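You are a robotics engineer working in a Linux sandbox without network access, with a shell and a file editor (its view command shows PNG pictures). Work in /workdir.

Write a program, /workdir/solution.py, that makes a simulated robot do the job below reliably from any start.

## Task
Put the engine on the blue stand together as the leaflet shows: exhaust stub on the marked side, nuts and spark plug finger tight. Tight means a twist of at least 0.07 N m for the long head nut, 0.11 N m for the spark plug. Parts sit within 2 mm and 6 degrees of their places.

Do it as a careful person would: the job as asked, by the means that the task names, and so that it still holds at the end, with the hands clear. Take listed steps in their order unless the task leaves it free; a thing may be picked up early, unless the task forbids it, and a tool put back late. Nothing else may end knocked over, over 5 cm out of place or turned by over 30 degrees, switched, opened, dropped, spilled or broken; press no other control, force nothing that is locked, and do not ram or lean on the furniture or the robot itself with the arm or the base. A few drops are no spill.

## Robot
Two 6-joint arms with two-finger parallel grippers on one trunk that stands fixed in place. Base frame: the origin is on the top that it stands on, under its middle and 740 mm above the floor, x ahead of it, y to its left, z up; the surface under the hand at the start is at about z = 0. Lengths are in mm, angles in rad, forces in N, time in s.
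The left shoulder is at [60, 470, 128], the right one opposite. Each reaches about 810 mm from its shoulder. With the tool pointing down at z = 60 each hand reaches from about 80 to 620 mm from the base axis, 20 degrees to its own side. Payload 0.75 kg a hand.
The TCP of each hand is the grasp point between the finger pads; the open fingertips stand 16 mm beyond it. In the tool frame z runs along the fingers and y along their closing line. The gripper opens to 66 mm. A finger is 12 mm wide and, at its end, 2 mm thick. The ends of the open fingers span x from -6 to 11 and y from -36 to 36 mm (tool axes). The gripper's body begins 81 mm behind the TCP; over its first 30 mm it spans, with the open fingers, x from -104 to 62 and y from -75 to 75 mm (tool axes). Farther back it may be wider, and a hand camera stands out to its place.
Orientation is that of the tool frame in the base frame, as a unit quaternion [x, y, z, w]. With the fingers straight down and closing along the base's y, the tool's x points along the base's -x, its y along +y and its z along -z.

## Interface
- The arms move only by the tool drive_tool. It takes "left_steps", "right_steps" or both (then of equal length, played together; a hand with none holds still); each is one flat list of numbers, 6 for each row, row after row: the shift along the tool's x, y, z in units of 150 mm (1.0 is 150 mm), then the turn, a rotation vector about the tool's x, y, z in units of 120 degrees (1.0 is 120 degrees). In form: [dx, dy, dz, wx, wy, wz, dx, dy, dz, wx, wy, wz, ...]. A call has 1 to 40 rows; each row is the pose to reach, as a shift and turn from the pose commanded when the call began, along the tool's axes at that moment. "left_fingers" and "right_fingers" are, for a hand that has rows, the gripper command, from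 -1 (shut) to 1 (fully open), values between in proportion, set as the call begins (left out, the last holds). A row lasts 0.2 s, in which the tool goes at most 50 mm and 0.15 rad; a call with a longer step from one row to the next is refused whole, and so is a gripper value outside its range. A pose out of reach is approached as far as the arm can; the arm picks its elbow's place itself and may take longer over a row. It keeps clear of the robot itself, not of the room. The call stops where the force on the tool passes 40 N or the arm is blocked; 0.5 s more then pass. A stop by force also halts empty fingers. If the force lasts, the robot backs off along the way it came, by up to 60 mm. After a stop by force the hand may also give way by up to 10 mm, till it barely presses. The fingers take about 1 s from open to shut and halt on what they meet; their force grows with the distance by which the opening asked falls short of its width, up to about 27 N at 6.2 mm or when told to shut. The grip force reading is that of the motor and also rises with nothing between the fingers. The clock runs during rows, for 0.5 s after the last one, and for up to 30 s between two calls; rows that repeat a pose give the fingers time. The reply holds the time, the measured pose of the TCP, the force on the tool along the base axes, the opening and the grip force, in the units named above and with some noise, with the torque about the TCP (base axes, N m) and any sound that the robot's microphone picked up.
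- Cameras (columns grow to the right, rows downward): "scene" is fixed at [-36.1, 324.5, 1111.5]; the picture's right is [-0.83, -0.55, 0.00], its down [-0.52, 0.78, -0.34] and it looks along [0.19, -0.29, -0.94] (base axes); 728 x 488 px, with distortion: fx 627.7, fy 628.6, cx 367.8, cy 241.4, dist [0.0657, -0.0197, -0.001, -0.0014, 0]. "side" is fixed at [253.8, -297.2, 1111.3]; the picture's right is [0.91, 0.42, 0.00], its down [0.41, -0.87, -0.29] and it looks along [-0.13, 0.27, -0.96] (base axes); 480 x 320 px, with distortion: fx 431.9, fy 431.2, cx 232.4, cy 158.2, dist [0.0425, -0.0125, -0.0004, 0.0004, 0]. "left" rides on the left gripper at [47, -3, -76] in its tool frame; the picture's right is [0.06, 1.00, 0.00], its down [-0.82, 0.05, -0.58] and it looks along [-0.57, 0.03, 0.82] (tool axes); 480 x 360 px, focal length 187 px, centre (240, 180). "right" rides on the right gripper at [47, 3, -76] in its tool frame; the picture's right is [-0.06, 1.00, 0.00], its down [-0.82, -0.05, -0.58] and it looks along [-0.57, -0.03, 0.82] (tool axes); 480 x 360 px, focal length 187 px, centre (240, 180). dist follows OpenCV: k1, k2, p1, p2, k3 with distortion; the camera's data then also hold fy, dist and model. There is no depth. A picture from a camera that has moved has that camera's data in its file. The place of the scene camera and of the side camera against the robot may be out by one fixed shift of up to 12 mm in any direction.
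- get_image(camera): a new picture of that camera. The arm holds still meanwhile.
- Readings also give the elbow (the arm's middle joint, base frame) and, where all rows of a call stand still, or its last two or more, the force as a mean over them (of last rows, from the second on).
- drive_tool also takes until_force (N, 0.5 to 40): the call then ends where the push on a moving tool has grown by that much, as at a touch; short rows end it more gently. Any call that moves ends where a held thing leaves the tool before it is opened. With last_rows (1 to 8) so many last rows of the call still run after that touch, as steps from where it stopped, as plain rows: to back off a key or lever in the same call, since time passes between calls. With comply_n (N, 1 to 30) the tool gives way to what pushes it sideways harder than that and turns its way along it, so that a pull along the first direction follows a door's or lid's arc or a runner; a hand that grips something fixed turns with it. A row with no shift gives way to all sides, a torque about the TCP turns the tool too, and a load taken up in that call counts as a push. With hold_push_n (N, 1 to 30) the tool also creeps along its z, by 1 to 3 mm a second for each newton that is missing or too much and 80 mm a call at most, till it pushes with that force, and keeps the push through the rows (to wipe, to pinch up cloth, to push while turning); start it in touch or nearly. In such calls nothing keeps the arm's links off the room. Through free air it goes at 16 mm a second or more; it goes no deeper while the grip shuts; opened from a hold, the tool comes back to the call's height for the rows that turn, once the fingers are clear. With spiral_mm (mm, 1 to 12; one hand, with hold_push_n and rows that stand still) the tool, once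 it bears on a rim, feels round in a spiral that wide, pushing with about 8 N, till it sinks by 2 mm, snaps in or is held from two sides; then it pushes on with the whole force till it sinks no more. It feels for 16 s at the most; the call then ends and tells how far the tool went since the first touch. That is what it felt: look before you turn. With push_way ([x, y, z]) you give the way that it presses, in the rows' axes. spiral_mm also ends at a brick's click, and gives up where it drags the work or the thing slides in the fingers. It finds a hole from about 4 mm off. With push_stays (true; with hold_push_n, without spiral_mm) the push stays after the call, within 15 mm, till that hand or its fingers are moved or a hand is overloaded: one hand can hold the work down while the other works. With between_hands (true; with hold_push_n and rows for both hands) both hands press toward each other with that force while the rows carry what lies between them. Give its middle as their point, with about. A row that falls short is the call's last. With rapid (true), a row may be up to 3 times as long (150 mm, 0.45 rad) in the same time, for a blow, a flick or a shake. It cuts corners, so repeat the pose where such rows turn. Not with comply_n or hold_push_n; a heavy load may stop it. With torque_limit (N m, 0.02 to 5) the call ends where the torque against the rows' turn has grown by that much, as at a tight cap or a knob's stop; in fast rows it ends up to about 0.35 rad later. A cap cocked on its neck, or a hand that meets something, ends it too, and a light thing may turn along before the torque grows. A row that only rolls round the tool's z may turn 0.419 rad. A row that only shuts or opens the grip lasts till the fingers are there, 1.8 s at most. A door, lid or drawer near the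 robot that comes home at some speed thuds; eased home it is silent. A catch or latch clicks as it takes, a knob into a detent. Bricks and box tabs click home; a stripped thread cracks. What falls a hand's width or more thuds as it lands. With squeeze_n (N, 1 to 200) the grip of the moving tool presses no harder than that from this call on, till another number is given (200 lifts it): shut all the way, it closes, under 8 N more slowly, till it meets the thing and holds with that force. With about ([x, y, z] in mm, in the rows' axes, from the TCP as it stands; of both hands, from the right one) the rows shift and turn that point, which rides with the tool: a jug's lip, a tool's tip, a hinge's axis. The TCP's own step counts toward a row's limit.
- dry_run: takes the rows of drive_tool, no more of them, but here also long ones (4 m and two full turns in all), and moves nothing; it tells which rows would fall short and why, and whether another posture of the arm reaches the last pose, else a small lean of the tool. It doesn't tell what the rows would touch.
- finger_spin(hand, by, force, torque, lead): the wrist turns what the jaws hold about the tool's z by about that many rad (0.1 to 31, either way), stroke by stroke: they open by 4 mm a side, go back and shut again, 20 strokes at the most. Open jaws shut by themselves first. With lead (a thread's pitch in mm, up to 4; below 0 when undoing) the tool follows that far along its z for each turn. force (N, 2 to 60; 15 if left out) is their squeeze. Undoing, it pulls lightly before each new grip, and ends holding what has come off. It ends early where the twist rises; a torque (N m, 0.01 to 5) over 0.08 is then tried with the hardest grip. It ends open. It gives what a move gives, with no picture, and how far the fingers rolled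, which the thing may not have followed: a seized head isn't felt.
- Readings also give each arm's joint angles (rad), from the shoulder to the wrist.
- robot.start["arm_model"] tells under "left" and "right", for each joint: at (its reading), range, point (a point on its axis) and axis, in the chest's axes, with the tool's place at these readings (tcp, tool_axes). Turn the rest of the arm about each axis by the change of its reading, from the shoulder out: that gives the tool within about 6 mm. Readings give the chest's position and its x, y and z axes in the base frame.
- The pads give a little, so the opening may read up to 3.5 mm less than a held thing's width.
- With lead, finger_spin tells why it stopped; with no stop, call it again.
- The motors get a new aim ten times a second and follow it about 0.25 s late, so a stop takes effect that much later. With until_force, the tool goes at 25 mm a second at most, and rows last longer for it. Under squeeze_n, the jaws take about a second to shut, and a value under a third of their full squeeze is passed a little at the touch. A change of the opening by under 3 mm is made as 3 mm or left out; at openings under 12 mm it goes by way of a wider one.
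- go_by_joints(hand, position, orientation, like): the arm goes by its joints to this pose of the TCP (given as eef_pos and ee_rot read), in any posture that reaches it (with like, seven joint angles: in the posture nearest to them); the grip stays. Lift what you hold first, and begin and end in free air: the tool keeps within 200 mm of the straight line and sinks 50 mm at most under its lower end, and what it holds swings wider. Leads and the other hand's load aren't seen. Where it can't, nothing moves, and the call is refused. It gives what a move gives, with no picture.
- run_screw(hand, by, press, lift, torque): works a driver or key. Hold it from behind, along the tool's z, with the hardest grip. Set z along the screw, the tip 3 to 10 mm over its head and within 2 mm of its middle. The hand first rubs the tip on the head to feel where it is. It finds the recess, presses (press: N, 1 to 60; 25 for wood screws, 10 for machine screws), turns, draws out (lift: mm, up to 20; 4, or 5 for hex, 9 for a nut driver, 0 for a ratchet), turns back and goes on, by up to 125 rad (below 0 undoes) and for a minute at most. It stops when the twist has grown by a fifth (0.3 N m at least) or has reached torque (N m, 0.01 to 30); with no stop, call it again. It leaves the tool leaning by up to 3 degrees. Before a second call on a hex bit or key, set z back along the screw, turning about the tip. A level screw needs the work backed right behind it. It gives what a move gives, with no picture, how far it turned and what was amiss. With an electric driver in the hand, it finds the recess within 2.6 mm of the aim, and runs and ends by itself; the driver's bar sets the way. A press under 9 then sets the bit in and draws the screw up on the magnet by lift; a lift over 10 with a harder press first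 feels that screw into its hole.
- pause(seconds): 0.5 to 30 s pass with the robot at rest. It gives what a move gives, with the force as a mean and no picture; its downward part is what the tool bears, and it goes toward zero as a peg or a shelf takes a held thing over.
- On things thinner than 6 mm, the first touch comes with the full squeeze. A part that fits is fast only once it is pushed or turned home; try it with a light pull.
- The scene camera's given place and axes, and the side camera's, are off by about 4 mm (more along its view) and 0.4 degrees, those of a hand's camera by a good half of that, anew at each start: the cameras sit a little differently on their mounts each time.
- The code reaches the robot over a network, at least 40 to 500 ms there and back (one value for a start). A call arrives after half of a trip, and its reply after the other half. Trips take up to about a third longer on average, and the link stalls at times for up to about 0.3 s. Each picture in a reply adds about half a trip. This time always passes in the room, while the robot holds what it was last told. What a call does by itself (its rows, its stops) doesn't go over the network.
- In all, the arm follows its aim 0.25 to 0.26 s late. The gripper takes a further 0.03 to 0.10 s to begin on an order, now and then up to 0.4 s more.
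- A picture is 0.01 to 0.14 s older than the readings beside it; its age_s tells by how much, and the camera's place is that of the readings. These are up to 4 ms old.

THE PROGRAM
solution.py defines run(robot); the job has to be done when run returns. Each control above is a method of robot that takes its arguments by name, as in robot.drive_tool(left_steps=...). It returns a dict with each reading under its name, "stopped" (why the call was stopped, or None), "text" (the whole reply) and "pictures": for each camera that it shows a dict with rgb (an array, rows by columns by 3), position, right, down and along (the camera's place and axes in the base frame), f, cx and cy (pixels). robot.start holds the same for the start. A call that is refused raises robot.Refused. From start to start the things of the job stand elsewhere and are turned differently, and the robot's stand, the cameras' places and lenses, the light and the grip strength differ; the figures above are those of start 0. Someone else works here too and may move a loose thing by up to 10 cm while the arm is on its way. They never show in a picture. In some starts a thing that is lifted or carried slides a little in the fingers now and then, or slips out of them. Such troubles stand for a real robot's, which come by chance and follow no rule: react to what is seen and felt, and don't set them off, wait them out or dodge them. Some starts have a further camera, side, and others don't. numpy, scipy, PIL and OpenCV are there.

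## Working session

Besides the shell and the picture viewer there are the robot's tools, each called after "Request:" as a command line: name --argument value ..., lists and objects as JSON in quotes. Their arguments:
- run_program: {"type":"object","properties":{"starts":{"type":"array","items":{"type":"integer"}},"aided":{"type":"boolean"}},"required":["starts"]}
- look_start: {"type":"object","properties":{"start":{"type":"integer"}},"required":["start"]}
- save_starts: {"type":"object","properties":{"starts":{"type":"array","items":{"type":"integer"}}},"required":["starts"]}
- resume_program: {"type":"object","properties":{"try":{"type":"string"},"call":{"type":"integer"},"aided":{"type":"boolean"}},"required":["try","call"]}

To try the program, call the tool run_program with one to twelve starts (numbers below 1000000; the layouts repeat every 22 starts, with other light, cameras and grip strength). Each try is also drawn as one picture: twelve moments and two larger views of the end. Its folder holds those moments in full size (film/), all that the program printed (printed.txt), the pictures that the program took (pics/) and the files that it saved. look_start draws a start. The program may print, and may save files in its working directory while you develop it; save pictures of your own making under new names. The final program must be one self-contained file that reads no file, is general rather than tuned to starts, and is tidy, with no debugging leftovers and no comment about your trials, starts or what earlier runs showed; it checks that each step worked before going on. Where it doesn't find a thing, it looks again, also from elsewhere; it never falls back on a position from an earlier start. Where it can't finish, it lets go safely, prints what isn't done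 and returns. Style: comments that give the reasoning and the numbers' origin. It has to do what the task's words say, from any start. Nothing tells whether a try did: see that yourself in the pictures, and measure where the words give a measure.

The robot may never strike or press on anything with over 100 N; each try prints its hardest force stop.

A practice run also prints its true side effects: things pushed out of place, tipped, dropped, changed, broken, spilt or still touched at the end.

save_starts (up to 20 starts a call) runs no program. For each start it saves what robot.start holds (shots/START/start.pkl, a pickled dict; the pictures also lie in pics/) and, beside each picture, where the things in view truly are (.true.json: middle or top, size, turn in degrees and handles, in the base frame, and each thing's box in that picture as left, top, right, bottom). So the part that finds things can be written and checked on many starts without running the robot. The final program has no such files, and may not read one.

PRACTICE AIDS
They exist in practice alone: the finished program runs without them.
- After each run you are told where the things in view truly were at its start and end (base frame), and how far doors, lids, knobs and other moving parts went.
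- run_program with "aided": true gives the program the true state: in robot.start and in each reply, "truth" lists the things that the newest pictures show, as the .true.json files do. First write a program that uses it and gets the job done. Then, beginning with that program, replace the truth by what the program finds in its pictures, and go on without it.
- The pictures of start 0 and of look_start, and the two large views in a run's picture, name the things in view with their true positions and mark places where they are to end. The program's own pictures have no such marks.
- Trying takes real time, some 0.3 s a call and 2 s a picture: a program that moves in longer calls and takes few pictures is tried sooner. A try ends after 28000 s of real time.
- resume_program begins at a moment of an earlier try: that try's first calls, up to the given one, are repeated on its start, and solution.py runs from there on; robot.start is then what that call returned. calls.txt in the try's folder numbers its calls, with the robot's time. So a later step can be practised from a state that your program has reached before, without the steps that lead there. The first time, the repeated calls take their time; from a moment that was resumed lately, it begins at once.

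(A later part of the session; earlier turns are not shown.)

```bash
cd /workdir; cat src/50_world.py src/60_hand.py
```

```text
# ------------------------------------------------------------------ what is where

# The hand cameras in the tool frame: the mean of their given places over many pictures.
MOUNTS = {'left': twist([47.2, -2.8, -75.85, -.4896, -.4626, 1.4591]),
          'right': twist([47.2, 2.8, -75.85, -.4684, -.4975, 1.5748])}
# How far the joints stray from reading + offset (degrees): what a fit of many hand pictures leaves over.
PLAY = np.array([.06, .08, .08, .15, .15, .15])


def kind(name):
    return name.rstrip(' 0123456789')


class World:
    """One Kalman filter over all that is uncertain, fed with pictures.

    The readings miss the hand by several degrees, but by nearly constant
    offsets of the joints. So the filter holds these offsets, a small play that
    changes as the arm moves, the cameras' mounts, and the pose of each thing
    on what carries it: the bench, another thing or a hand.
    """

    def __init__(self, arms):
        self.arms = arms
        self.parent, self.value, self.slot = {}, {}, {}
        self.cov = np.zeros((0, 0))
        self.last_q = {side: arm.q for side, arm in arms.items()}
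        for side in arms:
            self.put(side + ' offset', None, np.zeros(6), [.6, .6, .6, 2.6, 2.6, 2.6])
            self.put(side + ' play', None, np.zeros(6), PLAY)
            self.put(side + ' camera', side, MOUNTS[side], spread((1.2, 1.2, 4), .25))

    def put(self, name, parent, value, sigma):
        """Start an estimate anew."""
        if name not in self.slot:
            self.slot[name] = slice(len(self.cov), len(self.cov) + 6)
            self.cov = np.pad(self.cov, (0, 6))
        self.parent[name], self.value[name] = parent, value
        self.cov[self.slot[name]] = self.cov[:, self.slot[name]] = 0
        self.loosen(name, sigma)

    def loosen(self, name, sigma):
        self.cov[self.slot[name], self.slot[name]] += np.diag(np.square(sigma))

    def hand_over(self, name, parent, sigma):
        self.put(name, parent, inv(self.where(parent)) @ self.where(name), sigma)

    def forget(self, name):
        self.parent[name] = None

    def follow(self):
        """The play is renewed within about 15 degrees of a joint's travel."""
        for side, arm in self.arms.items():
            keep, s = math.exp(-.02 - abs(arm.q - self.last_q[side]).max() / 15), self.slot[side + ' play']
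            self.value[side + ' play'] = self.value[side + ' play'] * keep
            self.cov[s] *= keep
            self.cov[:, s] *= keep
            self.loosen(side + ' play', PLAY * math.sqrt(1 - keep ** 2))
            self.last_q[side] = arm.q

    def error(self, side):
        return self.value[side + ' offset'] + self.value[side + ' play']

    def where(self, name):
        if name == 'bench':
            return np.eye(4)
        if name in SIDES:
            return links(name, self.arms[name].q + self.error(name))[1]
        return self.where(self.parent[name]) @ self.value[name]

    def reading_for(self, side, T):
        """What the joints read when the tool truly is at T."""
        return joints(side, T) - self.error(side)

    def chain(self, name):
        if name in SIDES:
            return [name + ' offset', name + ' play']
        return [] if name == 'bench' else [name] + self.chain(self.parent[name])

    def known(self, name):
        return name == 'bench' or name in SIDES or bool(name) and self.known(self.parent.get(name))

    def things(self):
        return [name for name in self.parent if kind(name) in SHAPES and self.known(name)]

    def carried_by(self, name):
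        return [n for n, parent in self.parent.items() if parent == name and kind(n) in SHAPES]

    def shape(self, name, others=()):
        """The shape of a thing or gripper in its own frame, joined with some that it carries."""
        own = gripper_shape(self.arms[name].width) if name in SIDES else SHAPES[kind(name)]
        whole = Shape().join(own)
        for other in others:
            whole.join(SHAPES[kind(other)], self.value[other])
        return whole

    def covers(self, camera, skip):
        """The solids that may hide something, in the camera's frame."""
        back = inv(self.where(camera))
        solids = robot_shape().placed(back)
        for name in set(self.things() + list(SIDES)) - set(skip):
            solids += self.shape(name).placed(back @ self.where(name))
        return solids

    def nudge(self, name, step):
        old = self.value[name]
        self.value[name] = old + step if old.ndim == 1 else old @ twist(step)
        return old

    def expect(self, camera, name):
        """A thing's pose in a camera, and its derivative by the filter's state."""
        T = inv(self.where(camera)) @ self.where(name)
        H = np.zeros((6, len(self.cov)))
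        for key in set(self.chain(camera)) ^ set(self.chain(name)):
            for k, step in enumerate(np.eye(6) * 1e-5):
                old = self.nudge(key, step)
                H[:, self.slot[key].start + k] = untwist(inv(T) @ inv(self.where(camera)) @ self.where(name)) / 1e-5
                self.value[key] = old
        return T, H

    def see(self, view, camera, name, others=(), least=.4):
        """Look for a thing (as one with others) where it should be, and take in what shows.

        Gives the share of its edges that were found; under least, nothing is taken in.
        """
        shape, covers = self.shape(name, others), self.covers(camera, [name, *others])
        prior, H = self.expect(camera, name)
        # The last term stands for the errors of the shape itself, which more pictures don't remove.
        cov = H @ self.cov @ H.T + np.diag(spread(.1, .1) ** 2)
        T, share, info = view.find(shape, prior, cov, covers)
        if share >= least:
            gain = self.cov @ H.T @ np.linalg.inv(cov)
            step = gain @ untwist(inv(prior) @ T)
            for key, s in self.slot.items():
                self.nudge(key, step[s])
            self.cov -= gain @ (cov - np.linalg.inv(info)) @ gain.T
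            self.cov = (self.cov + self.cov.T) / 2
        return share


# The bench stands in a corner of the room, and the robot may stand at its very end: keep 10 mm off the
# nearest that the walls can then be.
RIGHT_WALL, BACK_WALL = -590., 570.


class Room:
    """The room for one arm to move in, as the world is believed to be now."""

    def __init__(self, world, side, width, skip=(), laden=True):
        self.world, self.side = world, side
        self.hand = camera_shape().join(gripper_shape(width))
        held = world.carried_by(side)
        for name in held if laden else ():
            self.hand.join(SHAPES[kind(name)], world.value[name])
        self.hand_solids = stacked(self.hand.solids)
        scene = Shape().join(robot_shape())
        for name in set(world.things() + list(SIDES)) - {side, *held, *skip}:
            scene.join(world.shape(name), world.where(name))
        self.solids, self.skin = stacked(scene.solids), scene.skin

    def around(self, T):
        """Clearance of the gripper, and what it holds, at the true tool pose T."""
        middle = apply(T, (0, 0, -80))
        solids = self.solids[(self.solids @ np.r_[middle, 1]).max(1) < 200]
        near = self.skin[np.linalg.norm(self.skin - middle, axis=1) < 200]
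        own = apply(T, self.hand.skin)
        walls = min(own[:, 2].min(), own[:, 1].min() - RIGHT_WALL, BACK_WALL - own[:, 0].max())
        return min(walls, distance(own, solids), distance(apply(inv(T), near), self.hand_solids))

    def at(self, q):
        """Clearance of the hand, the forearm (30 mm from its axis) and the upper arm's knee (25 mm) at joint readings q."""
        q = q + self.world.error(self.side)
        elbow, tool = links(self.side, q)
        forearm = apply(elbow, np.linspace((0, 0, 0), (FOREARM, 0, 0), 10))
        knee = apply(elbow @ turn('y', 90 - q[2]), (-60, 0, 0))
        return min(self.around(tool), distance(forearm, self.solids) - 30, knee[1] - 25 - RIGHT_WALL)

    def route(self, a, b, margin=22.):
        """Rows from a to b that keep the margin (near the ends, what can be had there), or None.

        Straight lines in joint angles never pass a limit. Detours lift the arm at shoulder or elbow.
        """
        ends = [(links(self.side, q)[1], self.at(q)) for q in (a, b)]

        def clear(path):
            for q in paced(self.side, path, 14, 5):
                T = links(self.side, q)[1]
                if self.at(q) < min([margin] + [.6 * room - .5 + .1 * gap(T, end)[0] for end, room in ends]):
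                    return False
            return True

        def lifted(q, mm):
            up = joints(self.side, shift(0, 0, mm) @ links(self.side, q)[1])
            return np.clip(up if slack(up) > 0 else q - np.array([0, mm / 8, 0, 0, 0, 0]), LOWEST, HIGHEST)

        chance = np.random.default_rng(0)
        paths = [[a, b]] + [[a, lifted(a, i), lifted(b, j), b] for i in (0, 40, 100, 180, 280) for j in (0, 40, 100, 180, 280)]
        for _ in range(150):
            up, down = lifted(a, chance.uniform(0, 150)), lifted(b, chance.uniform(0, 150))
            between = (up + down) / 2 + chance.normal((-10, -10, -10, 0, 0, 0), (15, 15, 15, 15, 15, 40))
            paths.append([a, up, np.clip(between, LOWEST, HIGHEST), down, b])
        paths.sort(key=lambda path: np.abs(np.diff(path, axis=0) * (2, 2, 2, 1, 1, 1)).max(1).sum())
        return next((paced(self.side, path) for path in paths if clear(path)), None)


# ------------------------------------------------------------------ a hand and its camera

class Trouble(Exception):
    """Something went wrong that a new attempt may mend."""


class Lost(Trouble):
    """A thing isn't where it was believed to be."""

    def __init__(self, name):
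        super().__init__(f'the {kind(name)} is not where it was')
        self.name = name


class Hand:
    """Moves one arm by true poses, as the world's filter knows them."""

    def __init__(self, world, side):
        self.world, self.side, self.arm = world, side, world.arms[side]
        self.camera, self.home = side + ' camera', self.arm.q
        self.view = View(self.arm.robot.start['pictures'][side])
        world.see(self.view, self.camera, side)

    def tool(self):
        return self.world.where(self.side)

    def reading(self, T):
        return self.world.reading_for(self.side, T)

    def room(self, width=None, **options):
        return Room(self.world, self.side, self.arm.width if width is None else width, **options)

    def snap(self):
        self.world.follow()
        self.view = View(self.arm.robot.get_image(camera=self.side)['pictures'][self.side])
        self.world.see(self.view, self.camera, self.side, least=.6)

    def see(self, name, others=(), **options):
        return self.world.see(self.view, self.camera, name, others, **options)

    def look(self, *names):
        """Take a picture and find these things in it, in turn; gives their shares."""
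        self.snap()
        return [self.see(name) for name in names]

    def travel(self, q, **options):
        rows = self.room(**options).route(self.arm.q, q)
        if rows is None:
            raise Trouble(f'no free way for the {self.side} arm')
        if not self.arm.drive(rows):
            raise Trouble(f'the {self.side} arm was stopped: {self.arm.stopped}')

    def go(self, T, **options):
        self.travel(self.reading(T), **options)

    def follow(self, poses, **options):
        rows = np.array([self.reading(T) for T in poses])
        return self.arm.drive(np.clip(rows, LOWEST - .5, HIGHEST + .5), **options)

    def slide(self, T, pace=10., **options):
        """Along a straight line, pace mm a row."""
        start = self.tool()
        step = untwist(inv(start) @ T)
        n = math.ceil(max(np.divide(gap(start, T), (pace, 4.))) + 1e-6)
        return self.follow([start @ twist(step * k / n) for k in range(1, n + 1)], **options)

    def sink(self, T, heights, **options):
        """Straight down the line over T; the first row puts the tool on that line."""
        return self.follow([shift(0, 0, h) @ T for h in heights], **options)

    def lift(self, mm, **options):
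        return self.slide(shift(0, 0, mm) @ self.tool(), **options)

    def away(self):
        return abs(self.arm.q - self.home).max() > 5

    def go_home(self):
        if self.away():
            self.travel(self.home)

    def shows(self, T, name, place, covers):
        """How much of a thing at place the camera would see from the tool pose T (0 to 1)."""
        seen = inv(T @ self.world.value[self.camera]) @ place
        shape = SHAPES[kind(name)]
        return self.view.sight(shape, seen, covers)[4].sum() / shape.edges[:, 8].sum()

    def viewpoints(self, point, far, tilts=(-45, -30, -15, 0, 15)):
        """Joint readings, nearest first, that put a point into the picture's free upper half, far mm off."""
        room, found = self.room(), []
        ahead = apply(self.world.value[self.camera], np.array([0, -.45, .89]) * far)
        for yaw, tilt in itertools.product(range(0, 360, 20), tilts):
            q = self.reading(upright(*point, yaw) @ turn('y', tilt) @ DOWN @ shift(*-ahead))
            if slack(q) > 2 and room.at(q) > (far - 100) / 3:
                found.append(q)
        return sorted(found, key=lambda q: abs(q - self.arm.q).max())
```

```bash
cd /workdir; cat src/70_grips.py src/75_scout.py
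```

```text
# ------------------------------------------------------------------ grips

@dataclasses.dataclass
class Grip:
    """How a part is pinched. The tool may tilt about the closing line without spoiling the pinch."""
    spot: tuple                    # the middle of the pinch, in the part's frame turned by one of the yaws
    width: float
    yaws: range                    # of the closing line, from the part's y
    period: int                    # the part fits its place again after this turn
    spare: float = 10.             # the fingers open this much wider
    pad: tuple = (4.2, 0, 12)      # the point of the pads that meets the spot: 4 mm in from the tips
    tilts: range = range(-45, 41, 5)

    def holds(self):
        """The tool's possible poses in the part's frame."""
        for yaw, flip, tilt in itertools.product(self.yaws, (0, 180) if self.spot[1] else (0,), self.tilts):
            yield turn('z', yaw) @ shift(*self.spot) @ turn('z', flip) @ turn('y', tilt) @ DOWN @ shift(*np.negative(self.pad))


# Gaskets, cylinder and head are about as wide as the open jaws or wider, so one finger goes into their
# middle hole. A fingertip just fits the head's plug hole, if it stands nearly upright.
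GRIPS = {
    'dowel': [Grip((0, 0, 9), 9.4, range(0, 360, 15), 15)],
    'base gasket': [Grip((0, 28.05, .5), 7.9, range(90, 360, 180), 90)],
    'cylinder': [Grip((0, 33, 70), 26, range(0, 360, 180), 360, spare=12)],
    'head gasket': [Grip((0, 26.25, .5), 11.5, range(90, 360, 180), 90)],
    'head': [Grip((0, (side + 4.4) / 2, 21), side - 4.4, range(yaw, 360, 180), 180, spare=7, tilts=range(-25, 11, 5))
             for side, yaw in ((35, 90), (46, 0))],
    'washer': [Grip((0, 0, 1), 14.1, range(0, 360, 15), 15)],
    'nut': [Grip((0, 0, 12), 11, range(30, 360, 60), 15)],
    # On the plug, the jaws shut narrowest along the line of its visible corners.
    'plug': [Grip((0, 0, 27), 20.8, range(0, 360, 60), 15, tilts=range(-55, 46, 5))],
}


@dataclasses.dataclass(eq=False)
class Seat:
    """Where a kind of part belongs on the crankcase; the heights count from that place."""
    kind: str
    place: np.ndarray
    entry: float    # where it first meets the engine
    loose: float    # where it stays when let go: a threaded part stands on its first thread

    @property
    def hover(self):
        """The height at which it can be carried in over the studs."""
        return max(STUD_TOP + 18 - self.place[2, 3], self.entry + 18)


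def seat_at(part, x, y, z, meets=STUD_TOP, yaw=0, loose=0.):
    return Seat(part, upright(x, y, z, yaw), meets - z, loose)


GASKET = 1.25
CYLINDER_TOP = GASKET - SPIGOT + CYLINDER_HEIGHT
HEAD_TOP = CYLINDER_TOP + GASKET + HEAD_HEIGHT
# The leaflet's steps 2 to 9. Turned by -90 degrees, the cylinder has its stub over the mark,
# and the head's fins run as in the view from above. STUDS goes crosswise.
STEPS = [[seat_at('dowel', x, y, -6.5) for x, y in DOWEL_STUDS],
         [seat_at('base gasket', 0, 0, 0)],
         [seat_at('cylinder', 0, 0, GASKET - SPIGOT, STUD_TOP - SPIGOT, -90)],
         [seat_at('head gasket', 0, 0, CYLINDER_TOP)],
         [seat_at('head', 0, 0, CYLINDER_TOP + GASKET, yaw=-90)],
         [seat_at('washer', x, y, HEAD_TOP) for x, y in STUDS],
         [seat_at('nut', x, y, HEAD_TOP + 2, loose=5.5) for x, y in STUDS],
         [seat_at('plug', 0, 0, HEAD_TOP - 13.2, HEAD_TOP - 1.5, loose=7.2)]]


@dataclasses.dataclass
class Plan:
    name: str
    hand: Hand
    grip: Grip
    hold: np.ndarray    # the tool in the part's frame
    place: np.ndarray   # the part in the crankcase's frame
    drop: float         # the height at which it has to be let go
    merit: float


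class Planner:
    """Weighs the ways in which one hand can bring a part to a seat with one grip."""

    def __init__(self, hand, name, seat, grip):
        self.hand, self.name, self.seat, self.grip = hand, name, seat, grip
        self.engine = hand.world.where('crankcase')
        self.room = hand.room(grip.width + grip.spare, skip=[name, *SIDES], laden=False)
        self.fingers = gripper_shape(grip.width).placed(inv(hand.world.value[hand.camera]))
        self.weighed = {}

    def ease(self, T, heights):
        """At most 1: the least of the joints' slack and the clearance along a rise, each by its due."""
        qs = [self.hand.reading(shift(0, 0, h) @ T) for h in heights]
        worst = min(1., min(map(slack, qs)) / 3)
        return worst if worst < 0 else min(worst, min(map(self.room.at, qs)) / 3 - .3)

    def placing(self, T):
        """Merit and drop, if the tool were at T with the part seated."""
        seat, drop = self.seat, self.seat.entry - 4
        merit = self.ease(T, (seat.hover, seat.entry, drop))
        if merit <= 0:
            return -math.inf, 0
        while drop > seat.loose and self.ease(T, [max(seat.loose, drop - 2)]) > .25:
            drop = max(seat.loose, drop - 2)
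        over = shift(0, 0, seat.entry) @ T
        # A nearly stretched arm holds its height poorly.
        bent = min(1.5, (self.hand.reading(over)[2] - 22) / 25)
        return merit + bent + self.hand.shows(over, 'crankcase', self.engine, self.fingers) - drop / 50, drop

    def onward(self, hold, merit=0.):
        """The plans for a part that is held so."""
        for spin in range(0, 360, self.grip.period):
            place = self.seat.place @ turn('z', spin)
            T = self.engine @ place @ hold
            key = T.round(1).tobytes()
            if key not in self.weighed:
                self.weighed[key] = self.placing(T)
            more, drop = self.weighed[key]
            if more > -math.inf:
                yield Plan(self.name, self.hand, self.grip, hold, place, drop, merit + more)

    def plans(self):
        part = self.hand.world.where(self.name)
        for hold in self.grip.holds():
            taking = self.ease(part @ hold, (0, 15, 45, 80))
            if taking > 0:
                yield from self.onward(hold, taking - lean(part @ hold @ DOWN) / 60)


# ------------------------------------------------------------------ finding things

BENCH = ((-50, 560), (-560, 560))
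# For each thing that stands on the bench: the level of its origin, the turns to try (the others
# follow if these fail, or are ruled out by symmetry), and the share of its edges that has to be
# found, which lies over what other things and shadows reach.
STANDING = {'crankcase': (DECK, (-45, 45), .5), 'board': (0, (-180, 180), .5), 'rest': (0, (-180, 0), .6),
            'cylinder': (0, (-180, 0), .6), 'head': (0, (-180, 0), .48), 'leaflet': (0, (-135, -45), .6)}


class Scout:
    """Finds the things on the bench, and finds them again when they have been moved."""

    def __init__(self, robot, world, hands):
        self.robot, self.world, self.hands = robot, world, hands
        self.fixed = [name for name in robot.start['pictures'] if name not in SIDES]
        self.shares = {}
        for base, load in (('board', ON_BOARD), ('rest', ON_REST)):
            for k, (part, T) in enumerate(load):
                world.put(f'{part} {k}' if base == 'board' else part, base, T, spread((.5, .5, .2), (.3, .3, 2)))

    def load(self, name):
        return [] if name == 'crankcase' else self.world.carried_by(name)

    def spot(self, name, camera, view, area, yaws):
        """Sweep one picture for a thing, and enter it in the world if it is there."""
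        world, (z, _, sure) = self.world, STANDING[name]
        finds = view.sweep(world.where(camera), world.shape(name, self.load(name)), z, yaws, area, world.covers(camera, [name]))
        for share, T in finds:
            print('   spot', name, camera, round(share, 2), T[:3, 3].round(), round(heading(T)))
            if share < sure:
                break
            if all(lo < v < hi for v, (lo, hi) in zip(T[:2, 3], area)):
                world.put(name, 'bench', upright(*T[:2, 3], z, heading(T)), spread((15, 15, .5), (.2, .2, 3)))
                if name == 'rest' and self.green('base gasket', camera, view) < self.green('head gasket', camera, view):
                    world.nudge(name, spread(0, (0, 0, 180)))
                self.shares = {key: old for key, old in self.shares.items() if key[1] != name}
                return True
        return False

    def green(self, gasket, camera, view):
        """The rest looks the same both ways round, but the base gasket is green and the other copper."""
        band = [(a * x, b * y, .5) for x, y in ((28, 13), (13, 28)) for a in (1, -1) for b in (1, -1)]
        rgb = view.sample(view.project(apply(inv(self.world.where(camera)) @ self.world.where(gasket), band))[None])[0]
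        return np.median(rgb[:, 1] - rgb[:, 0])

    def compare(self, views):
        """Fit all things in the fixed cameras' views; what shows far worse than before has been moved."""
        for (camera, view), name in itertools.product(views, STANDING):
            if self.world.known(name) and self.world.parent[name] == 'bench':
                share = self.world.see(view, camera, name, self.load(name), least=.5)
                before = self.shares.setdefault((camera, name), share)
                if before > .55 and share < .6 * before and name != 'crankcase':
                    raise Lost(name)

    def overview(self):
        for hand in self.hands.values():
            hand.go_home()
        return [(name + ' camera', View(self.robot.get_image(camera=name)['pictures'][name])) for name in self.fixed]

    def tour(self, area):
        """Views of a hand camera from high over the area, its middle first."""
        middle = np.mean(area, 1)
        spots = [middle + np.multiply(way, np.ptp(area, axis=1)) / 3 for way in ((0, 0), (0, 1), (0, -1), (1, 0), (-1, 0))]
        for x, y in spots:
            hand = self.hands['left' if y > 0 else 'right']
            self.hands['right' if y > 0 else 'left'].go_home()
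            # With the fingertips at 280 mm the hand passes over all things, even unknown ones.
            high = [q for q in hand.viewpoints((x, y, 0), 430) if links(hand.side, q)[1][2, 3] > 296]
            if high:
                hand.travel(high[0])
                hand.snap()
                yield hand.camera, hand.view

    def search(self, name, area=BENCH):
        """Look anew, with the fixed cameras and then from the hands."""
        self.world.forget(name)
        views = self.overview()
        for camera, view in itertools.chain(views, self.tour(area)):
            if self.spot(name, camera, view, area, STANDING[name][1] if name in ('rest', 'cylinder', 'head') else (-180, 180)):
                return self.compare(views)
        raise Lost(name)

    def survey(self):
        pictures = self.robot.start['pictures']
        views = [(name + ' camera', View(pictures[name])) for name in self.fixed]
        for camera, view in views:
            self.world.put(camera, 'bench', view.place, spread(8, .4))
        near = [(hand.camera, hand.view) for hand in self.hands.values()]
        for name, (_, yaws, _) in STANDING.items():
            # From afar, the leaflet's four plain edges are easily taken for the room's.
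            any(self.spot(name, camera, view, BENCH, yaws) for camera, view in (near + views if name == 'leaflet' else views + near))
        self.compare(views)

    def calibrate(self, hand):
        """Look at the crankcase from several sides, each time from nearer, to learn the joints' offsets."""
        used, shares = [hand.home], []
        for far in (260, 200, 170, 220, 190):
            spots = hand.viewpoints(apply(self.world.where('crankcase'), (0, 0, 50)), far)
            if spots:
                used.append(max(spots, key=lambda q: min(50, min(abs(q - u)[3:].max() for u in used)) - .1 * abs(q - hand.arm.q).max()))
                hand.travel(used[-1])
                shares += hand.look('crankcase')
            if sum(share > .5 for share in shares) == 3:
                return
        raise Lost('crankcase')
```

```bash
cd /workdir; cat src/80_fit.py src/85_screw.py src/90_job.py
```

```text
# ------------------------------------------------------------------ putting a part on

def landmarks(world):
    return ['crankcase'] + [name for name in ('cylinder', 'head') if world.parent.get(name) == 'crankcase']


class Fitting:
    """Brings one part from where it waits to its seat."""

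    def __init__(self, plan, seat):
        self.plan, self.seat, self.name, self.grip = plan, seat, plan.name, plan.grip
        self.hand, self.arm, self.world = plan.hand, plan.hand.arm, plan.hand.world
        self.base, self.origin = self.world.parent[self.name], self.world.value[self.name]

    def grasp(self):
        return self.world.where(self.name) @ self.plan.hold

    def spy(self):
        """Find the waiting part, and first what it lies on."""
        world, hand = self.world, self.hand
        hand.snap()
        for name in [self.name] if self.base == 'bench' else [self.base, self.name]:
            load = world.carried_by(name)
            if hand.see(name, load) < .4:
                world.loosen(name, spread((5, 5, .3), (.3, .3, 5)))
                if hand.see(name, load, least=.45) < .45:
                    raise Lost(name)

    def take(self):
        world, hand, grip = self.world, self.hand, self.grip
        self.arm.fingers(grip.width + grip.spare)
        # At 80 mm the fingers pass over whatever may have been pushed here since the last look.
        hand.go(shift(0, 0, 80) @ self.grasp())
        self.spy()
        hand.slide(shift(0, 0, 20) @ self.grasp())
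        self.spy()
        for _ in range(5):
            # The last 7 mm go along the fingers; by then all joints move the way that they end.
            goal = self.grasp()
            path = [shift(0, 0, h) @ goal @ shift(0, 0, -7) for h in (8, 5, 2)] + [goal @ shift(0, 0, -d) for d in (7, 5, 3, 1.5, 0)]
            hand.follow(path, **({'until_force': 8, 'free': False} if self.name == 'head' else {}))
            self.spy()
            miss = apply(inv(self.grasp()) @ hand.tool(), grip.pad) - grip.pad
            print('take miss', miss)
            if (abs(miss) < (2.2, 2.5, 1.8)).all():
                break
            hand.slide(hand.tool() @ shift(0, 0, -7), free=False)
            hand.lift(12)
        else:
            raise Trouble(f'the fingers did not get round the {self.seat.kind}')
        self.arm.fingers(0)
        if not self.held():
            raise Trouble(f'the fingers shut to {self.arm.width} mm, not on the {self.seat.kind}')
        world.follow()
        world.hand_over(self.name, hand.side, spread(1.2, 2))
        hand.look(self.name)
        hand.lift(40)
        self.watch(.4, 2)

    def held(self):
        """The pads give, so the opening reads up to 3.5 mm less than the part's width."""
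        return -3.5 < self.arm.width - self.grip.width < 3

    def offset(self):
        """The part's pose in the frame of its place."""
        return inv(self.world.where('crankcase') @ self.plan.place) @ self.world.where(self.name)

    def height(self):
        return self.offset()[2, 3]

    def goal(self, height=0.):
        """The tool's pose that holds the part so far over its seat."""
        return self.world.where('crankcase') @ shift(0, 0, height) @ self.plan.place @ inv(self.world.value[self.name])

    def watch(self, mm=.3, degrees=1.5):
        """See the engine and the part, which may have moved so much in the fingers, or slid much farther."""
        if not self.held():
            raise Lost(self.name)
        self.world.loosen(self.name, spread(mm, degrees))
        if self.hand.look(*landmarks(self.world), self.name)[-1] < .45:
            self.world.loosen(self.name, spread((3, 3, 4), 8))
            if self.hand.see(self.name) < .4:
                raise Trouble(f'the {self.seat.kind} does not show between the fingers')

    def set_on(self):
        """Bring the part over its seat and down through the entry."""
        hand, entry = self.hand, self.seat.entry
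        hand.go(self.goal(self.seat.hover))
        self.watch(1, 3)
        hand.slide(self.goal(entry + 12))
        for _ in range(7):
            hand.sink(self.goal(entry), (10, 7, 4.5))
            self.watch()
            print('over', self.offset()[:3, 3] - (0, 0, entry), lean(self.offset()))
            # The arm is so soft that 6 mm too deep presses with only a few newtons.
            hand.sink(self.goal(entry), (3.5, 2.5, 1.6, .9, .2, -.5, -1.2, -2, -3, -4.5, -6), free=False)
            self.watch(.5, 3)
            print('after', self.offset()[:3, 3] - (0, 0, entry), lean(self.offset()), self.arm.force)
            if self.height() < entry - 2.3:
                return
            hand.slide(self.goal(entry + 12), free=False)
        raise Trouble(f'the {self.seat.kind} did not go on')

    def lower(self):
        """Down the studs, 30 mm between looks."""
        drop, stalls = self.plan.drop, 0
        while (height := self.height()) > drop + 1.5 and stalls < 4:
            aim = max(drop, height - 30)
            self.hand.sink(self.goal(), np.linspace(height, aim, 2 + int((height - aim) / 5))[1:], free=False)
            self.watch()
            print('lower', aim, self.offset()[:3, 3], lean(self.offset()), self.arm.force)
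            if self.height() > height - 1:
                stalls += 1
                if self.height() < drop + 4:
                    return
                self.hand.sink(self.goal(), height + np.array([2, 4, 6]), free=False)
                self.watch()

    def let_go(self):
        world, hand, seat = self.world, self.hand, self.seat
        self.arm.fingers(self.grip.width + self.grip.spare)
        world.put(self.name, 'crankcase', shift(0, 0, seat.loose) @ self.plan.place, spread((.5, .5, 1.5), (1, 1, 4 if seat.loose else 1)))
        height = hand.tool()[2, 3]
        shares = hand.look(*landmarks(world), self.name)[-1:]
        print('let go', self.offset()[:3, 3], lean(self.offset()))
        hand.slide(hand.tool() @ shift(0, 0, -7), free=False)
        hand.lift(height + seat.hover - self.plan.drop - hand.tool()[2, 3])
        shares += hand.look(*landmarks(world), self.name)[-1:]
        print('clear', self.offset()[:3, 3], lean(self.offset()), shares)
        if max(shares) < .4 or math.dist(self.offset()[:3, 3], (0, 0, seat.loose)) > 2.5:
            raise Lost(self.name)

    def put_back(self):
        """Set the part down where it was taken from."""
        spot = self.world.where(self.base) @ self.origin @ inv(self.world.value[self.name])
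        self.hand.slide(shift(0, 0, self.seat.hover - self.height()) @ self.hand.tool() if self.near() else self.hand.tool(), free=False)
        self.hand.go(shift(0, 0, 25) @ spot)
        self.hand.slide(shift(0, 0, 1) @ spot, pace=4, free=False)
        self.arm.fingers(self.grip.width + self.grip.spare)
        self.world.put(self.name, self.base, self.origin, spread((3, 3, .5), (.5, .5, 5)))
        self.hand.lift(40)

    def near(self):
        return math.hypot(*self.offset()[:2, 3]) < 10

    def run(self):
        try:
            self.take()
            self.set_on()
            self.lower()
        except Trouble:
            if self.world.parent[self.name] == self.hand.side:
                if not self.held():
                    raise Lost(self.name) from None
                self.put_back()
            raise
        self.let_go()


# ------------------------------------------------------------------ screwing

@dataclasses.dataclass
class Thread:
    spot: float       # the height on the part that the fingertips come down to
    opening: float    # leaves 3.5 mm a side round the hexagon's corners
    pitch: float
    tight: float      # N m, from the task
    square: float     # the heading, from the tool's, at which the jaws shut narrowest on it


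THREADS = {'nut': Thread(5, 20, 1., .07, 30), 'plug': Thread(23.5, 31, 1.25, .11, 0)}


class Screwing:
    """Turns a nut or the plug, which stands on its thread, by strokes of the last joint."""

    def __init__(self, world, hands, name, seat):
        self.world, self.name, self.seat, self.thread = world, name, seat, THREADS[seat.kind]
        stances = [stance for hand in hands for stance in self.stances(hand)]
        if not stances:
            raise Trouble(f'no hand can turn the {seat.kind}')
        _, self.hand, self.slant, self.first, self.last = max(stances, key=lambda stance: stance[0])
        self.arm = self.hand.arm

    def height(self):
        return (inv(self.world.where('crankcase') @ self.seat.place) @ self.world.where(self.name))[2, 3]

    def reading(self, hand, slant, rolled, rise=0., pad=0.):
        """Joint readings with the fingertips beside the part, pad mm off the tool's axis along its x."""
        spot = shift(*apply(self.world.where(self.name), (0, 0, self.thread.spot + rise))) @ slant @ DOWN
        sign = SIDES[hand.side]
        spot = spot @ turn('z', rolled - sign * hand.reading(spot @ shift(0, 0, -16))[5])
        return np.r_[hand.reading(spot @ shift(-pad, 0, -16))[:5], sign * rolled]

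    def stances(self, hand):
        """Merit, hand, slant of the tool and range of the roll, for the least slants that are in reach.

        Near the robot the shoulder can't swing in far enough, so the tool has to lean.
        """
        room, found = hand.room(self.thread.opening, skip=[self.name, *SIDES]), []
        rolls = np.arange(-170, 171, 10)
        for degrees, way in [(0, 0), *itertools.product(range(2, 19, 2), range(0, 360, 45))]:
            slant = turn('z', way) @ turn('y', degrees) @ turn('z', -way)
            ends = [self.reading(hand, slant, 0, rise) for rise in (-self.height(), 25)]
            if min(map(slack, ends)) < .7 or ends[1][2] < 32:
                continue
            free = [min(room.at(np.r_[q[:5], SIDES[hand.side] * r]) - due for q, due in zip(ends, (0, 8))) > 0 for r in rolls]
            spans = [[r for r, _ in span] for clear, span in itertools.groupby(zip(rolls, free), lambda f: f[1]) if clear]
            span = max(spans, key=len, default=[0])
            if span[-1] - span[0] >= 110:
                merit = (span[-1] - span[0]) / 100 - degrees / 6 + min(2., (ends[0][2] - 25) / 15) + hand.away() / 2
                found.append((merit, hand, slant, span[0], span[-1]))
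            if len(found) > 12:
                break
        return found

    def rolled(self):
        return SIDES[self.hand.side] * self.arm.q[5]

    def askew(self):
        """The roll that would lay the pads on two flats."""
        return wrap(self.thread.square - heading(inv(self.hand.tool() @ DOWN) @ self.world.where(self.name)), 60)

    def start(self):
        """The earliest roll at which the pads lie on two flats."""
        return self.first + (self.rolled() + self.askew() - self.first) % 60

    def look(self, degrees=5.):
        self.world.loosen(self.name, spread((.1, .1, .3), (.4, .4, degrees)))
        if self.hand.look(*landmarks(self.world), self.name)[-1] < .48:
            self.world.loosen(self.name, spread((.5, .5, 2), (2, 2, 20)))
            if self.hand.see(self.name) < .4:
                raise Lost(self.name)

    def come(self, rise, pad=0.):
        q = self.reading(self.hand, self.slant, self.rolled() + self.askew(), rise, pad)
        self.arm.drive(paced(self.hand.side, [self.arm.q, q], 4, 4))

    def centre(self, pad=0.):
        """Turning on the spot keeps the hand's place only roughly, and the part sinks as it turns."""
        for _ in range(3):
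            miss = apply(inv(self.hand.tool()) @ self.world.where(self.name), (0, 0, self.thread.spot)) - (pad, 0, 16)
            print('   centre', miss, 'askew %.1f height %.2f' % (self.askew(), self.height()))
            if (abs(miss) < (2, 2, 2)).all() and abs(self.askew()) < 6:
                return
            self.come(0, pad)
            self.look(0)

    def stroke(self):
        """One stroke; gives whether the twist ended it."""
        self.arm.fingers(0, relax=True)
        # The stop comes a quarter of a second late, so go slowly where the seat may be near.
        pace = 23 if self.height() > 1.5 else 10
        got = self.arm.roll(self.last - self.rolled(), pace, torque_limit=self.thread.tight + .04)
        stopped = bool(self.arm.stopped) or -self.arm.twist > self.thread.tight + .07
        print('   stroke %.0f twist %.2f width %.1f' % (got, self.arm.twist, self.arm.width), stopped)
        self.arm.fingers(self.thread.opening)
        self.world.nudge(self.name, spread((0, 0, -got / 360 * self.thread.pitch), (0, 0, -got)))
        return stopped

    def tighten(self):
        """Turn on in small steps, measuring the twist; gives it, less the wrist's own friction."""
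        # With the hexagon in the middle of the pads, both of them bear on a corner.
        self.centre(pad=3.5)
        self.arm.roll(-8)
        idle = np.mean([self.step(2) for _ in range(4)])
        self.arm.fingers(0, relax=True)
        twists = []
        while len(twists) < 4 or len(twists) < 12 and np.mean(twists[-4:]) < 1.7 * self.thread.tight:
            twists.append(self.step(2) - idle)
        print('   tighten idle %.3f' % idle, np.array(twists), self.arm.width)
        self.arm.fingers(self.thread.opening)
        self.world.nudge(self.name, spread(0, (0, 0, -len(twists))))
        return np.mean(twists[-4:])

    def step(self, degrees):
        self.arm.roll(degrees)
        return -self.arm.twist

    def run(self):
        self.arm.fingers(self.thread.opening)
        self.hand.travel(self.reading(self.hand, self.slant, self.first + 30, 35))
        self.look(8)
        self.arm.roll(self.start() - self.rolled())
        self.come(22)
        self.look(0)
        self.come(0)
        self.look(0)
        low = 0
        for _ in range(30):
            self.centre()
            stopped = self.stroke()
            if stopped:
                self.look(20)
            self.arm.roll(self.start() - self.rolled())
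            self.look()
            # Weak fingers may slip before the stop's twist is reached; then the part just stays low.
            low += self.height() < .4
            if stopped or low > 2:
                twist = self.tighten()
                self.look(10)
                print('   twist %.3f height %.2f' % (twist, self.height()))
                if twist > 1.25 * self.thread.tight and self.height() < 1.5:
                    self.come(35)
                    return
        raise Trouble(f'the {self.seat.kind} did not come tight')


# ------------------------------------------------------------------ the job

class Job:
    """Works through the leaflet; after any trouble it takes stock and goes on from there."""

    def __init__(self, robot):
        self.world = World({side: Arm(robot, side) for side in SIDES})
        self.hands = {side: Hand(self.world, side) for side in SIDES}
        self.scout = Scout(robot, self.world, self.hands)
        self.calibrated, self.fitted, self.tight = set(), {}, set()

    def use(self, hand):
        """Clear the other arm away; with both at home, check that nothing has been moved."""
        if any(other.away() for other in self.hands.values() if other is not hand):
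            self.scout.compare(self.scout.overview())

    def calibrate(self, hand):
        self.use(hand)
        self.scout.calibrate(hand)
        self.calibrated.add(hand.side)

    def fit(self, seat):
        world = self.world
        waiting = [name for name in world.things() if kind(name) == seat.kind and world.parent[name] != 'crankcase']
        plans = (plan for hand in self.hands.values() for name in waiting for grip in GRIPS[seat.kind]
                 for plan in Planner(hand, name, seat, grip).plans())
        plan = max(plans, key=lambda plan: plan.merit, default=None)
        if plan is None:
            raise Trouble(f'no hand reaches both the {seat.kind} and its place')
        print('plan', plan.name, plan.hand.side, 'drop %.1f merit %.2f tilt %.0f' % (plan.drop, plan.merit, math.degrees(math.asin(plan.hold[2, 0]))))
        self.use(plan.hand)
        Fitting(plan, seat).run()
        self.fitted[seat] = plan.name

    def screw(self, seat):
        screwing = Screwing(self.world, self.hands.values(), self.fitted[seat], seat)
        print('stance', screwing.hand.side, round(lean(screwing.slant)), screwing.first, screwing.last)
        self.use(screwing.hand)
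        screwing.run()
        self.tight.add(seat)

    def tasks(self):
        """What is still to do, in order: words, action, and what it acts on."""
        for name in STANDING:
            if not self.world.known(name):
                yield f'find the {name}', self.scout.search, name
        for side, hand in self.hands.items():
            if side not in self.calibrated:
                yield f'look at the engine with the {side} hand', self.calibrate, hand
        for step in STEPS:
            yield from ((f'put on a {seat.kind}', self.fit, seat) for seat in step if seat not in self.fitted)
            yield from ((f'tighten a {seat.kind}', self.screw, seat) for seat in step if seat.kind in THREADS and seat not in self.tight)

    def take_stock(self, trouble):
        if isinstance(trouble, Lost):
            self.world.forget(trouble.name)
            self.fitted = {seat: name for seat, name in self.fitted.items() if name != trouble.name}
        for hand in self.hands.values():
            if hand.away():
                hand.arm.fingers(max(hand.arm.width, 20) if hand.arm.width < 1 else hand.arm.width + 8)
                hand.lift(40, free=False)

    def work(self):
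        failures = collections.Counter()
        while task := next(self.tasks(), None):
            words, action, what = task
            try:
                action(what)
            except Trouble as trouble:
                print(f'Could not {words}: {trouble}.')
                failures[what] += 1
                if failures[what] > 3:
                    break
                self.take_stock(trouble)


def run(robot):
    job = Job(robot)
    job.scout.survey()
    job.work()
    for hand in job.hands.values():
        hand.go_home()
    left = [words for words, _, _ in job.tasks()]
    print('Not done: ' + '; '.join(left) + '.' if left else 'The engine is together.')
```

```bash
cd /workdir; cat dev/hooks.py dev/build.py dev/show.py dev/plans.py dev/off.py dev/dbg.py dev/x9.py; ls runs; du -sh runs; df -h /workdir | tail -1
```

```text
# ---- development hooks
import pickle, os, time, traceback, zlib
np.set_printoptions(suppress=True, linewidth=220, precision=2)
T0 = time.time()


class Tap:
    def __init__(s, robot, calls=0):
        s._r, s.start, s.Refused, s.calls, s.t, s.log = robot, robot.start, robot.Refused, calls, 0, []

    def __getattr__(s, name):
        f = getattr(s._r, name)
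        def g(**kw):
            r = f(**kw)
            s.calls += 1
            s.t = r.get('time_s', s.t)
            s.log.append((s.calls, name, kw, {k: v for k, v in r.items() if k != 'pictures'}))
            if r.get('stopped') or any(w in r['text'] for w in ('sound', 'reach', 'hear', 'thud', 'click', 'crack')):
                print('   #%d %s:' % (s.calls, name), {k: v for k, v in kw.items() if 'steps' not in k}, r.get('stopped'), '|', ' '.join(l for l in r['text'].split('\n') if not l.startswith(('left_', 'right_', 'chest', 'stopped', 'time_s')) and 'joints allow' not in l)[:400])
            return r
        return g


def state(job_or_world):
    w = getattr(job_or_world, 'world', job_or_world)
    return dict(parent=dict(w.parent), value={k: v.copy() for k, v in w.value.items()}, slot=dict(w.slot), cov=w.cov.copy(), last_q=dict(w.last_q),
                arms={s: {k: (v.copy() if hasattr(v, 'copy') else v) for k, v in vars(a).items() if k not in ('robot', 'reply')} for s, a in w.arms.items()})


def restore(w, st):
    for k in ('parent', 'value', 'slot', 'cov', 'last_q'):
        setattr(w, k, st[k])
    for s, a in w.arms.items():
        vars(a).update(st['arms'][s])


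TAP = [None]
LOOKS = []
def flush_looks():
    with open('looks.pkl', 'ab') as f:
        while LOOKS:
            f.write(pickle.dumps(LOOKS.pop(0)))

_see = World.see
def see(self, view, camera, name, others=(), **kw):
    before = inv(self.where(camera)) @ self.where(name)
    if not LOOKS or getattr(view, 'rec', None) is not LOOKS[-1]:
        flush_looks()
        st = state(self); st['cov'] = st['cov'].astype(np.float32)
        view.call = getattr(view, 'call', TAP[0].calls)
        view.rec = dict(call=view.call, sum=int(view.rgb.sum()), camera=camera, before=st, focal=view.focal, centre=view.centre, dist=view.dist, seen=[])
        LOOKS.append(view.rec)
    share = _see(self, view, camera, name, others, **kw)
    after = inv(self.where(camera)) @ self.where(name)
    view.rec['seen'].append((name, list(others), share))
    view.rec['after'] = {k: v.copy() for k, v in self.value.items()}, dict(self.parent)
    if name not in SIDES or share < .6:
        d = untwist(inv(before) @ after) / spread(1, 1)
        print('   #%d see %s %s%s %.2f moved %s' % (TAP[0].calls, camera[0], name, '+' * bool(others), share, d))
    return share
World.see = see

_drive = Arm.drive
def drive(self, rows, *a, **kw):
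    q0 = self.q
    r = _drive(self, rows, *a, **kw)
    A, B, C = (links(self.side, q)[1] for q in (q0, rows[-1], self.q))
    print('   #%d t%.0f %s n%d by %s miss %s dq %s F %s' % (TAP[0].calls, TAP[0].t, self.side[0], len(rows), B[:3, 3] - A[:3, 3], C[:3, 3] - B[:3, 3], self.q - rows[-1], self.force))
    return r
Arm.drive = drive

_fingers = Arm.fingers
def fingers(self, width, *a, **kw):
    A = links(self.side, self.q)[1]
    r = _fingers(self, width, *a, **kw)
    print('   #%d t%.0f %s fingers %.1f -> %.1f force %.1f moved %s' % (TAP[0].calls, TAP[0].t, self.side[0], width, self.width, self.reply[self.side + '_grasp_force'], links(self.side, self.q)[1][:3, 3] - A[:3, 3]))
    return r
Arm.fingers = fingers


def mark(job, label, **extra):
    print('== mark', label, 'call', TAP[0].calls, 't', TAP[0].t, 'real %.0f cpu %.0f' % (time.time() - T0, time.process_time()), time.strftime('%H:%M:%S'), flush=True)
    own = {k: v for k, v in vars(job).items() if k not in ('robot', 'world', 'hands')}
    pickle.dump(dict(state=state(job), calls=TAP[0].calls, own=own, homes={s: h.home for s, h in job.hands.items()}, extra=extra,
                     pictures={s: TAP[0].start['pictures'][s] for s in SIDES}), open('mark_%04d.pkl' % TAP[0].calls, 'wb'))


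def resumed(robot, blob):
    import base64
    m = pickle.loads(zlib.decompress(base64.b64decode(blob)))
    TAP[0].calls = m['calls']
    robot.start = dict(m['base'], pictures=m['pictures'])
    job = Job(robot)
    restore(job.world, m['state'])
    vars(job).update(m['own'])
    for s, h in job.hands.items():
        h.home = m['homes'][s]
    return job, m['extra']


def wrapped(main):
    def run(robot):
        TAP[0] = Tap(robot)
        try:
            main(TAP[0])
        except Exception:
            print(traceback.format_exc())
        print('calls', TAP[0].calls, 'robot s', TAP[0].t, 'real s %.0f' % (time.time() - T0), 'cpu %.0f' % time.process_time())
        flush_looks()
        pickle.dump(TAP[0].log, open('calls.pkl', 'wb'))
    return run
"""build.py [final | exp.py [mark.pkl]]"""
import sys,glob,pickle,zlib,base64
src=''.join(open(f).read() for f in sorted(glob.glob('/workdir/src/*.py')))
if sys.argv[1]!='final':
    src+=open('/workdir/dev/hooks.py').read()
    if len(sys.argv)>2:
        m=pickle.load(open(sys.argv[2],'rb')); b=pickle.load(open('/workdir/shots/0/start.pkl','rb')); b.pop('pictures'); m['base']=b
        src+='\nBLOB=%r\n'%base64.b64encode(zlib.compress(pickle.dumps(m))).decode()
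        print('resume at call',m['calls'])
    src+='\n'+open(sys.argv[1]).read()
open('/workdir/solution.py','w').write(src)
compile(src,'solution.py','exec')
"""show.py run call call ... : overlays of the looks"""
from dbg import *
globals().update(load('1','2','3','4','5'))
def world_of(rec,after=True):
    class R: start=pickle.load(open('/workdir/shots/0/start.pkl','rb'))
    W=World({s:Arm(R,s) for s in SIDES}); st=rec['before']
    for k in('parent','value','slot','last_q'): setattr(W,k,dict(st[k]))
    W.cov=st['cov'].astype(float)
    for s,a in W.arms.items(): vars(a).update(st['arms'][s])
    if after: W.value,W.parent=map(dict,rec['after'])
    return W
def view_of(rec):
    return View(dict(rgb=cv2.imdecode(rec['png'],1) if 'png' in rec else rgb_of(rec),f=rec['focal'][0],fy=rec['focal'][1],cx=rec['centre'][0]+.5,cy=rec['centre'][1]+.5,dist=rec['dist'],position=[0,0,0],right=[1,0,0],down=[0,1,0],along=[0,0,1]))
def rgb_of(rec):
    cam=rec['camera'].split()[0]
    fs=sorted(glob.glob('%s/pics/*_%s.png'%(rec['dir'],cam)),key=lambda f:int(os.path.basename(f).split('_')[0]))
    for f in sorted(fs,key=lambda f:abs(int(os.path.basename(f).split('_')[0])-rec['call'])):
        if f not in SUMS: SUMS[f]=int(cv2.imread(f).sum())
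        if SUMS[f]==rec['sum']: return cv2.imread(f)[:,:,::-1].copy()
    return np.full((360,480,3),100,np.uint8)
SUMS={}
def looks(run):
    d=glob.glob('/workdir/runs/%03d_*'%int(run))[0]; f=open(d+'/looks.pkl','rb'); out=[]
    while True:
        try: r=pickle.load(f)
        except EOFError: return out
        if isinstance(r,list): return r
        r['dir']=d; out.append(r)
if __name__=='__main__':
    L=looks(sys.argv[1]); ims=[]; box=eval(os.environ.get('BOX','(140,40,340,240)')); size=int(os.environ.get('SZ',480)); raw=os.environ.get('RAW')
    for rec in L:
        if len(sys.argv)==2 or str(rec['call']) in sys.argv[2:]:
            W=world_of(rec); v=view_of(rec); c=rec['camera']
            items=[(W.shape(n,o),inv(W.where(c))@W.where(n),W.covers(c,[n]+o)) for n,o,s in rec['seen'] if W.parent.get(n,1)]
            lab='%d '%rec['call']+' '.join('%s %.2f'%(n[:5],s) for n,o,s in rec['seen'][1:])
            if raw!='only': ims.append(overlay(v,items,box=box,size=size,label=lab))
            if raw: ims.append(overlay(v,[],box=box,size=size,label=lab))
    montage(ims,min(len(ims),1920//size))
from dbg import *
import time,io,contextlib
globals().update(load())
for i in map(int,sys.argv[1:]):
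    class R: start=pickle.load(open(f'/workdir/shots/{i}/start.pkl','rb'))
    t0=time.process_time()
    with contextlib.redirect_stdout(io.StringIO()):
        job=Job(R); job.scout.survey()
    W=job.world; line='%2d '%i+' '.join('MISSING '+n for n in STANDING if not W.known(n))
    for step in STEPS:
        for seat in step:
            waiting=[n for n in W.things() if kind(n)==seat.kind and W.parent[n]!='crankcase']
            P=max((p for h in job.hands.values() for n in waiting for g in GRIPS[seat.kind] for p in Planner(h,n,seat,g).plans()),key=lambda p:p.merit,default=None)
            if P is None: line+=' |%s NONE'%seat.kind[:6]; n=waiting[0]; W.put(n,'crankcase',seat.place,spread(1,1)); job.fitted[seat]=n; continue
            line+=' |%s %s %.1f t%.0f d%.0f'%(seat.kind[:1],P.hand.side[0],P.merit,math.degrees(math.asin(P.hold[2,0])),P.drop)
            W.put(P.name,'crankcase',shift(0,0,seat.loose)@P.place,spread(1,1)); job.fitted[seat]=P.name
        for seat in step:
            if seat.kind in THREADS:
                try:
                    s=Screwing(W,job.hands.values(),job.fitted[seat],seat); line+=' |S %s %.0f %d'%(s.hand.side[0],lean(s.slant),s.last-s.first)
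                except Trouble: line+=' |S NONE'
                W.put(job.fitted[seat],'crankcase',seat.place,spread(1,1))
    print(line,'%.0fs'%(time.process_time()-t0),flush=True)
# a perfect arm without pictures, to shake out slips in the code
from dbg import *
import time
g={}; exec(open('/workdir/solution.py').read(),g); globals().update({k:v for k,v in g.items() if not k.startswith('__')})
class Fake:
    class Refused(Exception): pass
    def __init__(s,i):
        s.start=pickle.load(open(f'/workdir/shots/{i}/start.pkl','rb')); s.r={k:v for k,v in s.start.items() if k!='pictures'}
        s.cmd={h:links(h,joints(h,pose(s.r[h+'_eef_pos'],Rotation.from_quat(s.r[h+'_ee_rot']).as_matrix()))-np.array([0,.7,.5,0,0,0]))[1] for h in SIDES}
    def get_image(s,camera):
        p=dict(s.start['pictures'][camera]); p['rgb']=p['rgb']*0+100
        return dict(pictures={camera:p},text='',stopped=None)
    def drive_tool(s,**kw):
        for h in SIDES:
            if h+'_steps' in kw:
                rows=np.reshape(kw[h+'_steps'],(-1,6))*spread(150,120); last=np.eye(4)
                for r in rows:
                    d,a=gap(last,twist(r)); assert d<50 and a<8.5,(d,a); last=twist(r)
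                s.cmd[h]=s.cmd[h]@last; T=links(h,joints(h,s.cmd[h])+np.array([0,.7,.5,0,0,0]))[1]
                s.r[h+'_eef_pos']=T[:3,3]; s.r[h+'_ee_rot']=Rotation.from_matrix(T[:3,:3]).as_quat()
            if h+'_fingers' in kw: s.r[h+'_grip_width']=33*(kw[h+'_fingers']+1)
        return dict(s.r,text='')
if __name__=='__main__':
    os.makedirs('/tmp/off',exist_ok=True); os.chdir('/tmp/off'); run(Fake(int(sys.argv[1])))
import pickle,glob,os,sys
def load(*names):
    g={}
    for f in sorted(glob.glob('/workdir/src/*.py')):
        if not names or any(os.path.basename(f).startswith(n) for n in names): exec(compile(open(f).read(),f,'exec'),g)
    return g
import numpy as np,cv2
def overlay(view,items,sc=4,box=None,pad=12,size=None,label=''):
    pts=[view.sight(s,T,c)[1] for s,T,c in items]
    al=np.vstack(pts) if len(pts) and sum(map(len,pts)) else np.array([[150,0],[330,200]])
    if box is None:
        lo,hi=al.min(0)-pad,al.max(0)+pad; c=(lo+hi)/2; h=(hi-lo).max()/2
        box=(c[0]-h,c[1]-h,c[0]+h,c[1]+h)
    if size: sc=size/(box[2]-box[0])
    M=np.array([[sc,0,-box[0]*sc],[0,sc,-box[1]*sc]],float)
    im=cv2.warpAffine(np.ascontiguousarray(view.rgb[:,:,::-1]),M,(int(round((box[2]-box[0])*sc)),int(round((box[3]-box[1])*sc))),flags=cv2.INTER_CUBIC)
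    for k,p in enumerate(pts):
        for u in p@M[:,:2].T+M[:,2]: cv2.circle(im,(int(u[0]*16),int(u[1]*16)),14,[(0,0,255),(0,255,0),(255,255,0),(255,0,255)][k%4],-1,cv2.LINE_AA,4)
    cv2.putText(im,str(label),(4,16),0,.5,(0,255,255),1,cv2.LINE_AA)
    return im
def montage(ims,cols,out='/workdir/v/a.png'):
    ims=list(ims)
    while len(ims)%cols: ims.append(np.zeros_like(ims[0]))
    cv2.imwrite(out,np.vstack([np.hstack(ims[i:i+cols]) for i in range(0,len(ims),cols)]))
def main(robot):
    job, extra = resumed(robot, BLOB)
    for arm in job.world.arms.values():
        arm.sag, arm.friction = np.array([0, .95, .6, 0, 0, 0]), np.array([.3, .5, .42, .12, .1, .25])
        arm.aim = arm.aim_for(arm.q)
    for group in ([SEATS[10], SEATS[12], SEATS[11], SEATS[13]], SEATS[14:]):
        names = []
        for seat in group:
            mark(job, seat.kind)
            plan, name = job.choose(seat)
            print('plan', name, plan.hand.side, plan.drop, plan.merit, lean(plan.hold @ DOWN), plan.hold[2, 0])
            job.use(plan.hand)
            job.take(plan, name)
            job.set_on(plan, name, seat)
            mark(job, 'set', plan=(plan.hand.side, plan.hold, plan.place, plan.drop), name=name)
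            plan.place = shift(0, 0, job.offset(plan, name)[2, 3]) @ plan.place
            job.let_go(plan, name, seat)
            names.append(name)
        for name, seat in zip(names, group):
            mark(job, 'screw', name=name)
            s = Screwing(job, name, seat)
            print('stance', s.hand.side, lean(s.slant), s.first, s.last)
            s.run()
    mark(job, 'end')
run = wrapped(main)
003_start0
004_start0
005_start0
006_start0
007_start22
008_start22
009_start22
010_start22
011_start22
012_start22
013_start22
014_start22
015_start22
016_start22
017_start22
018_start22
019_start22
020_start22
021_start22
022_start22
023_start22
024_start22
450M	runs
/dev/vda        252G  2.0G   80G   3% /
```

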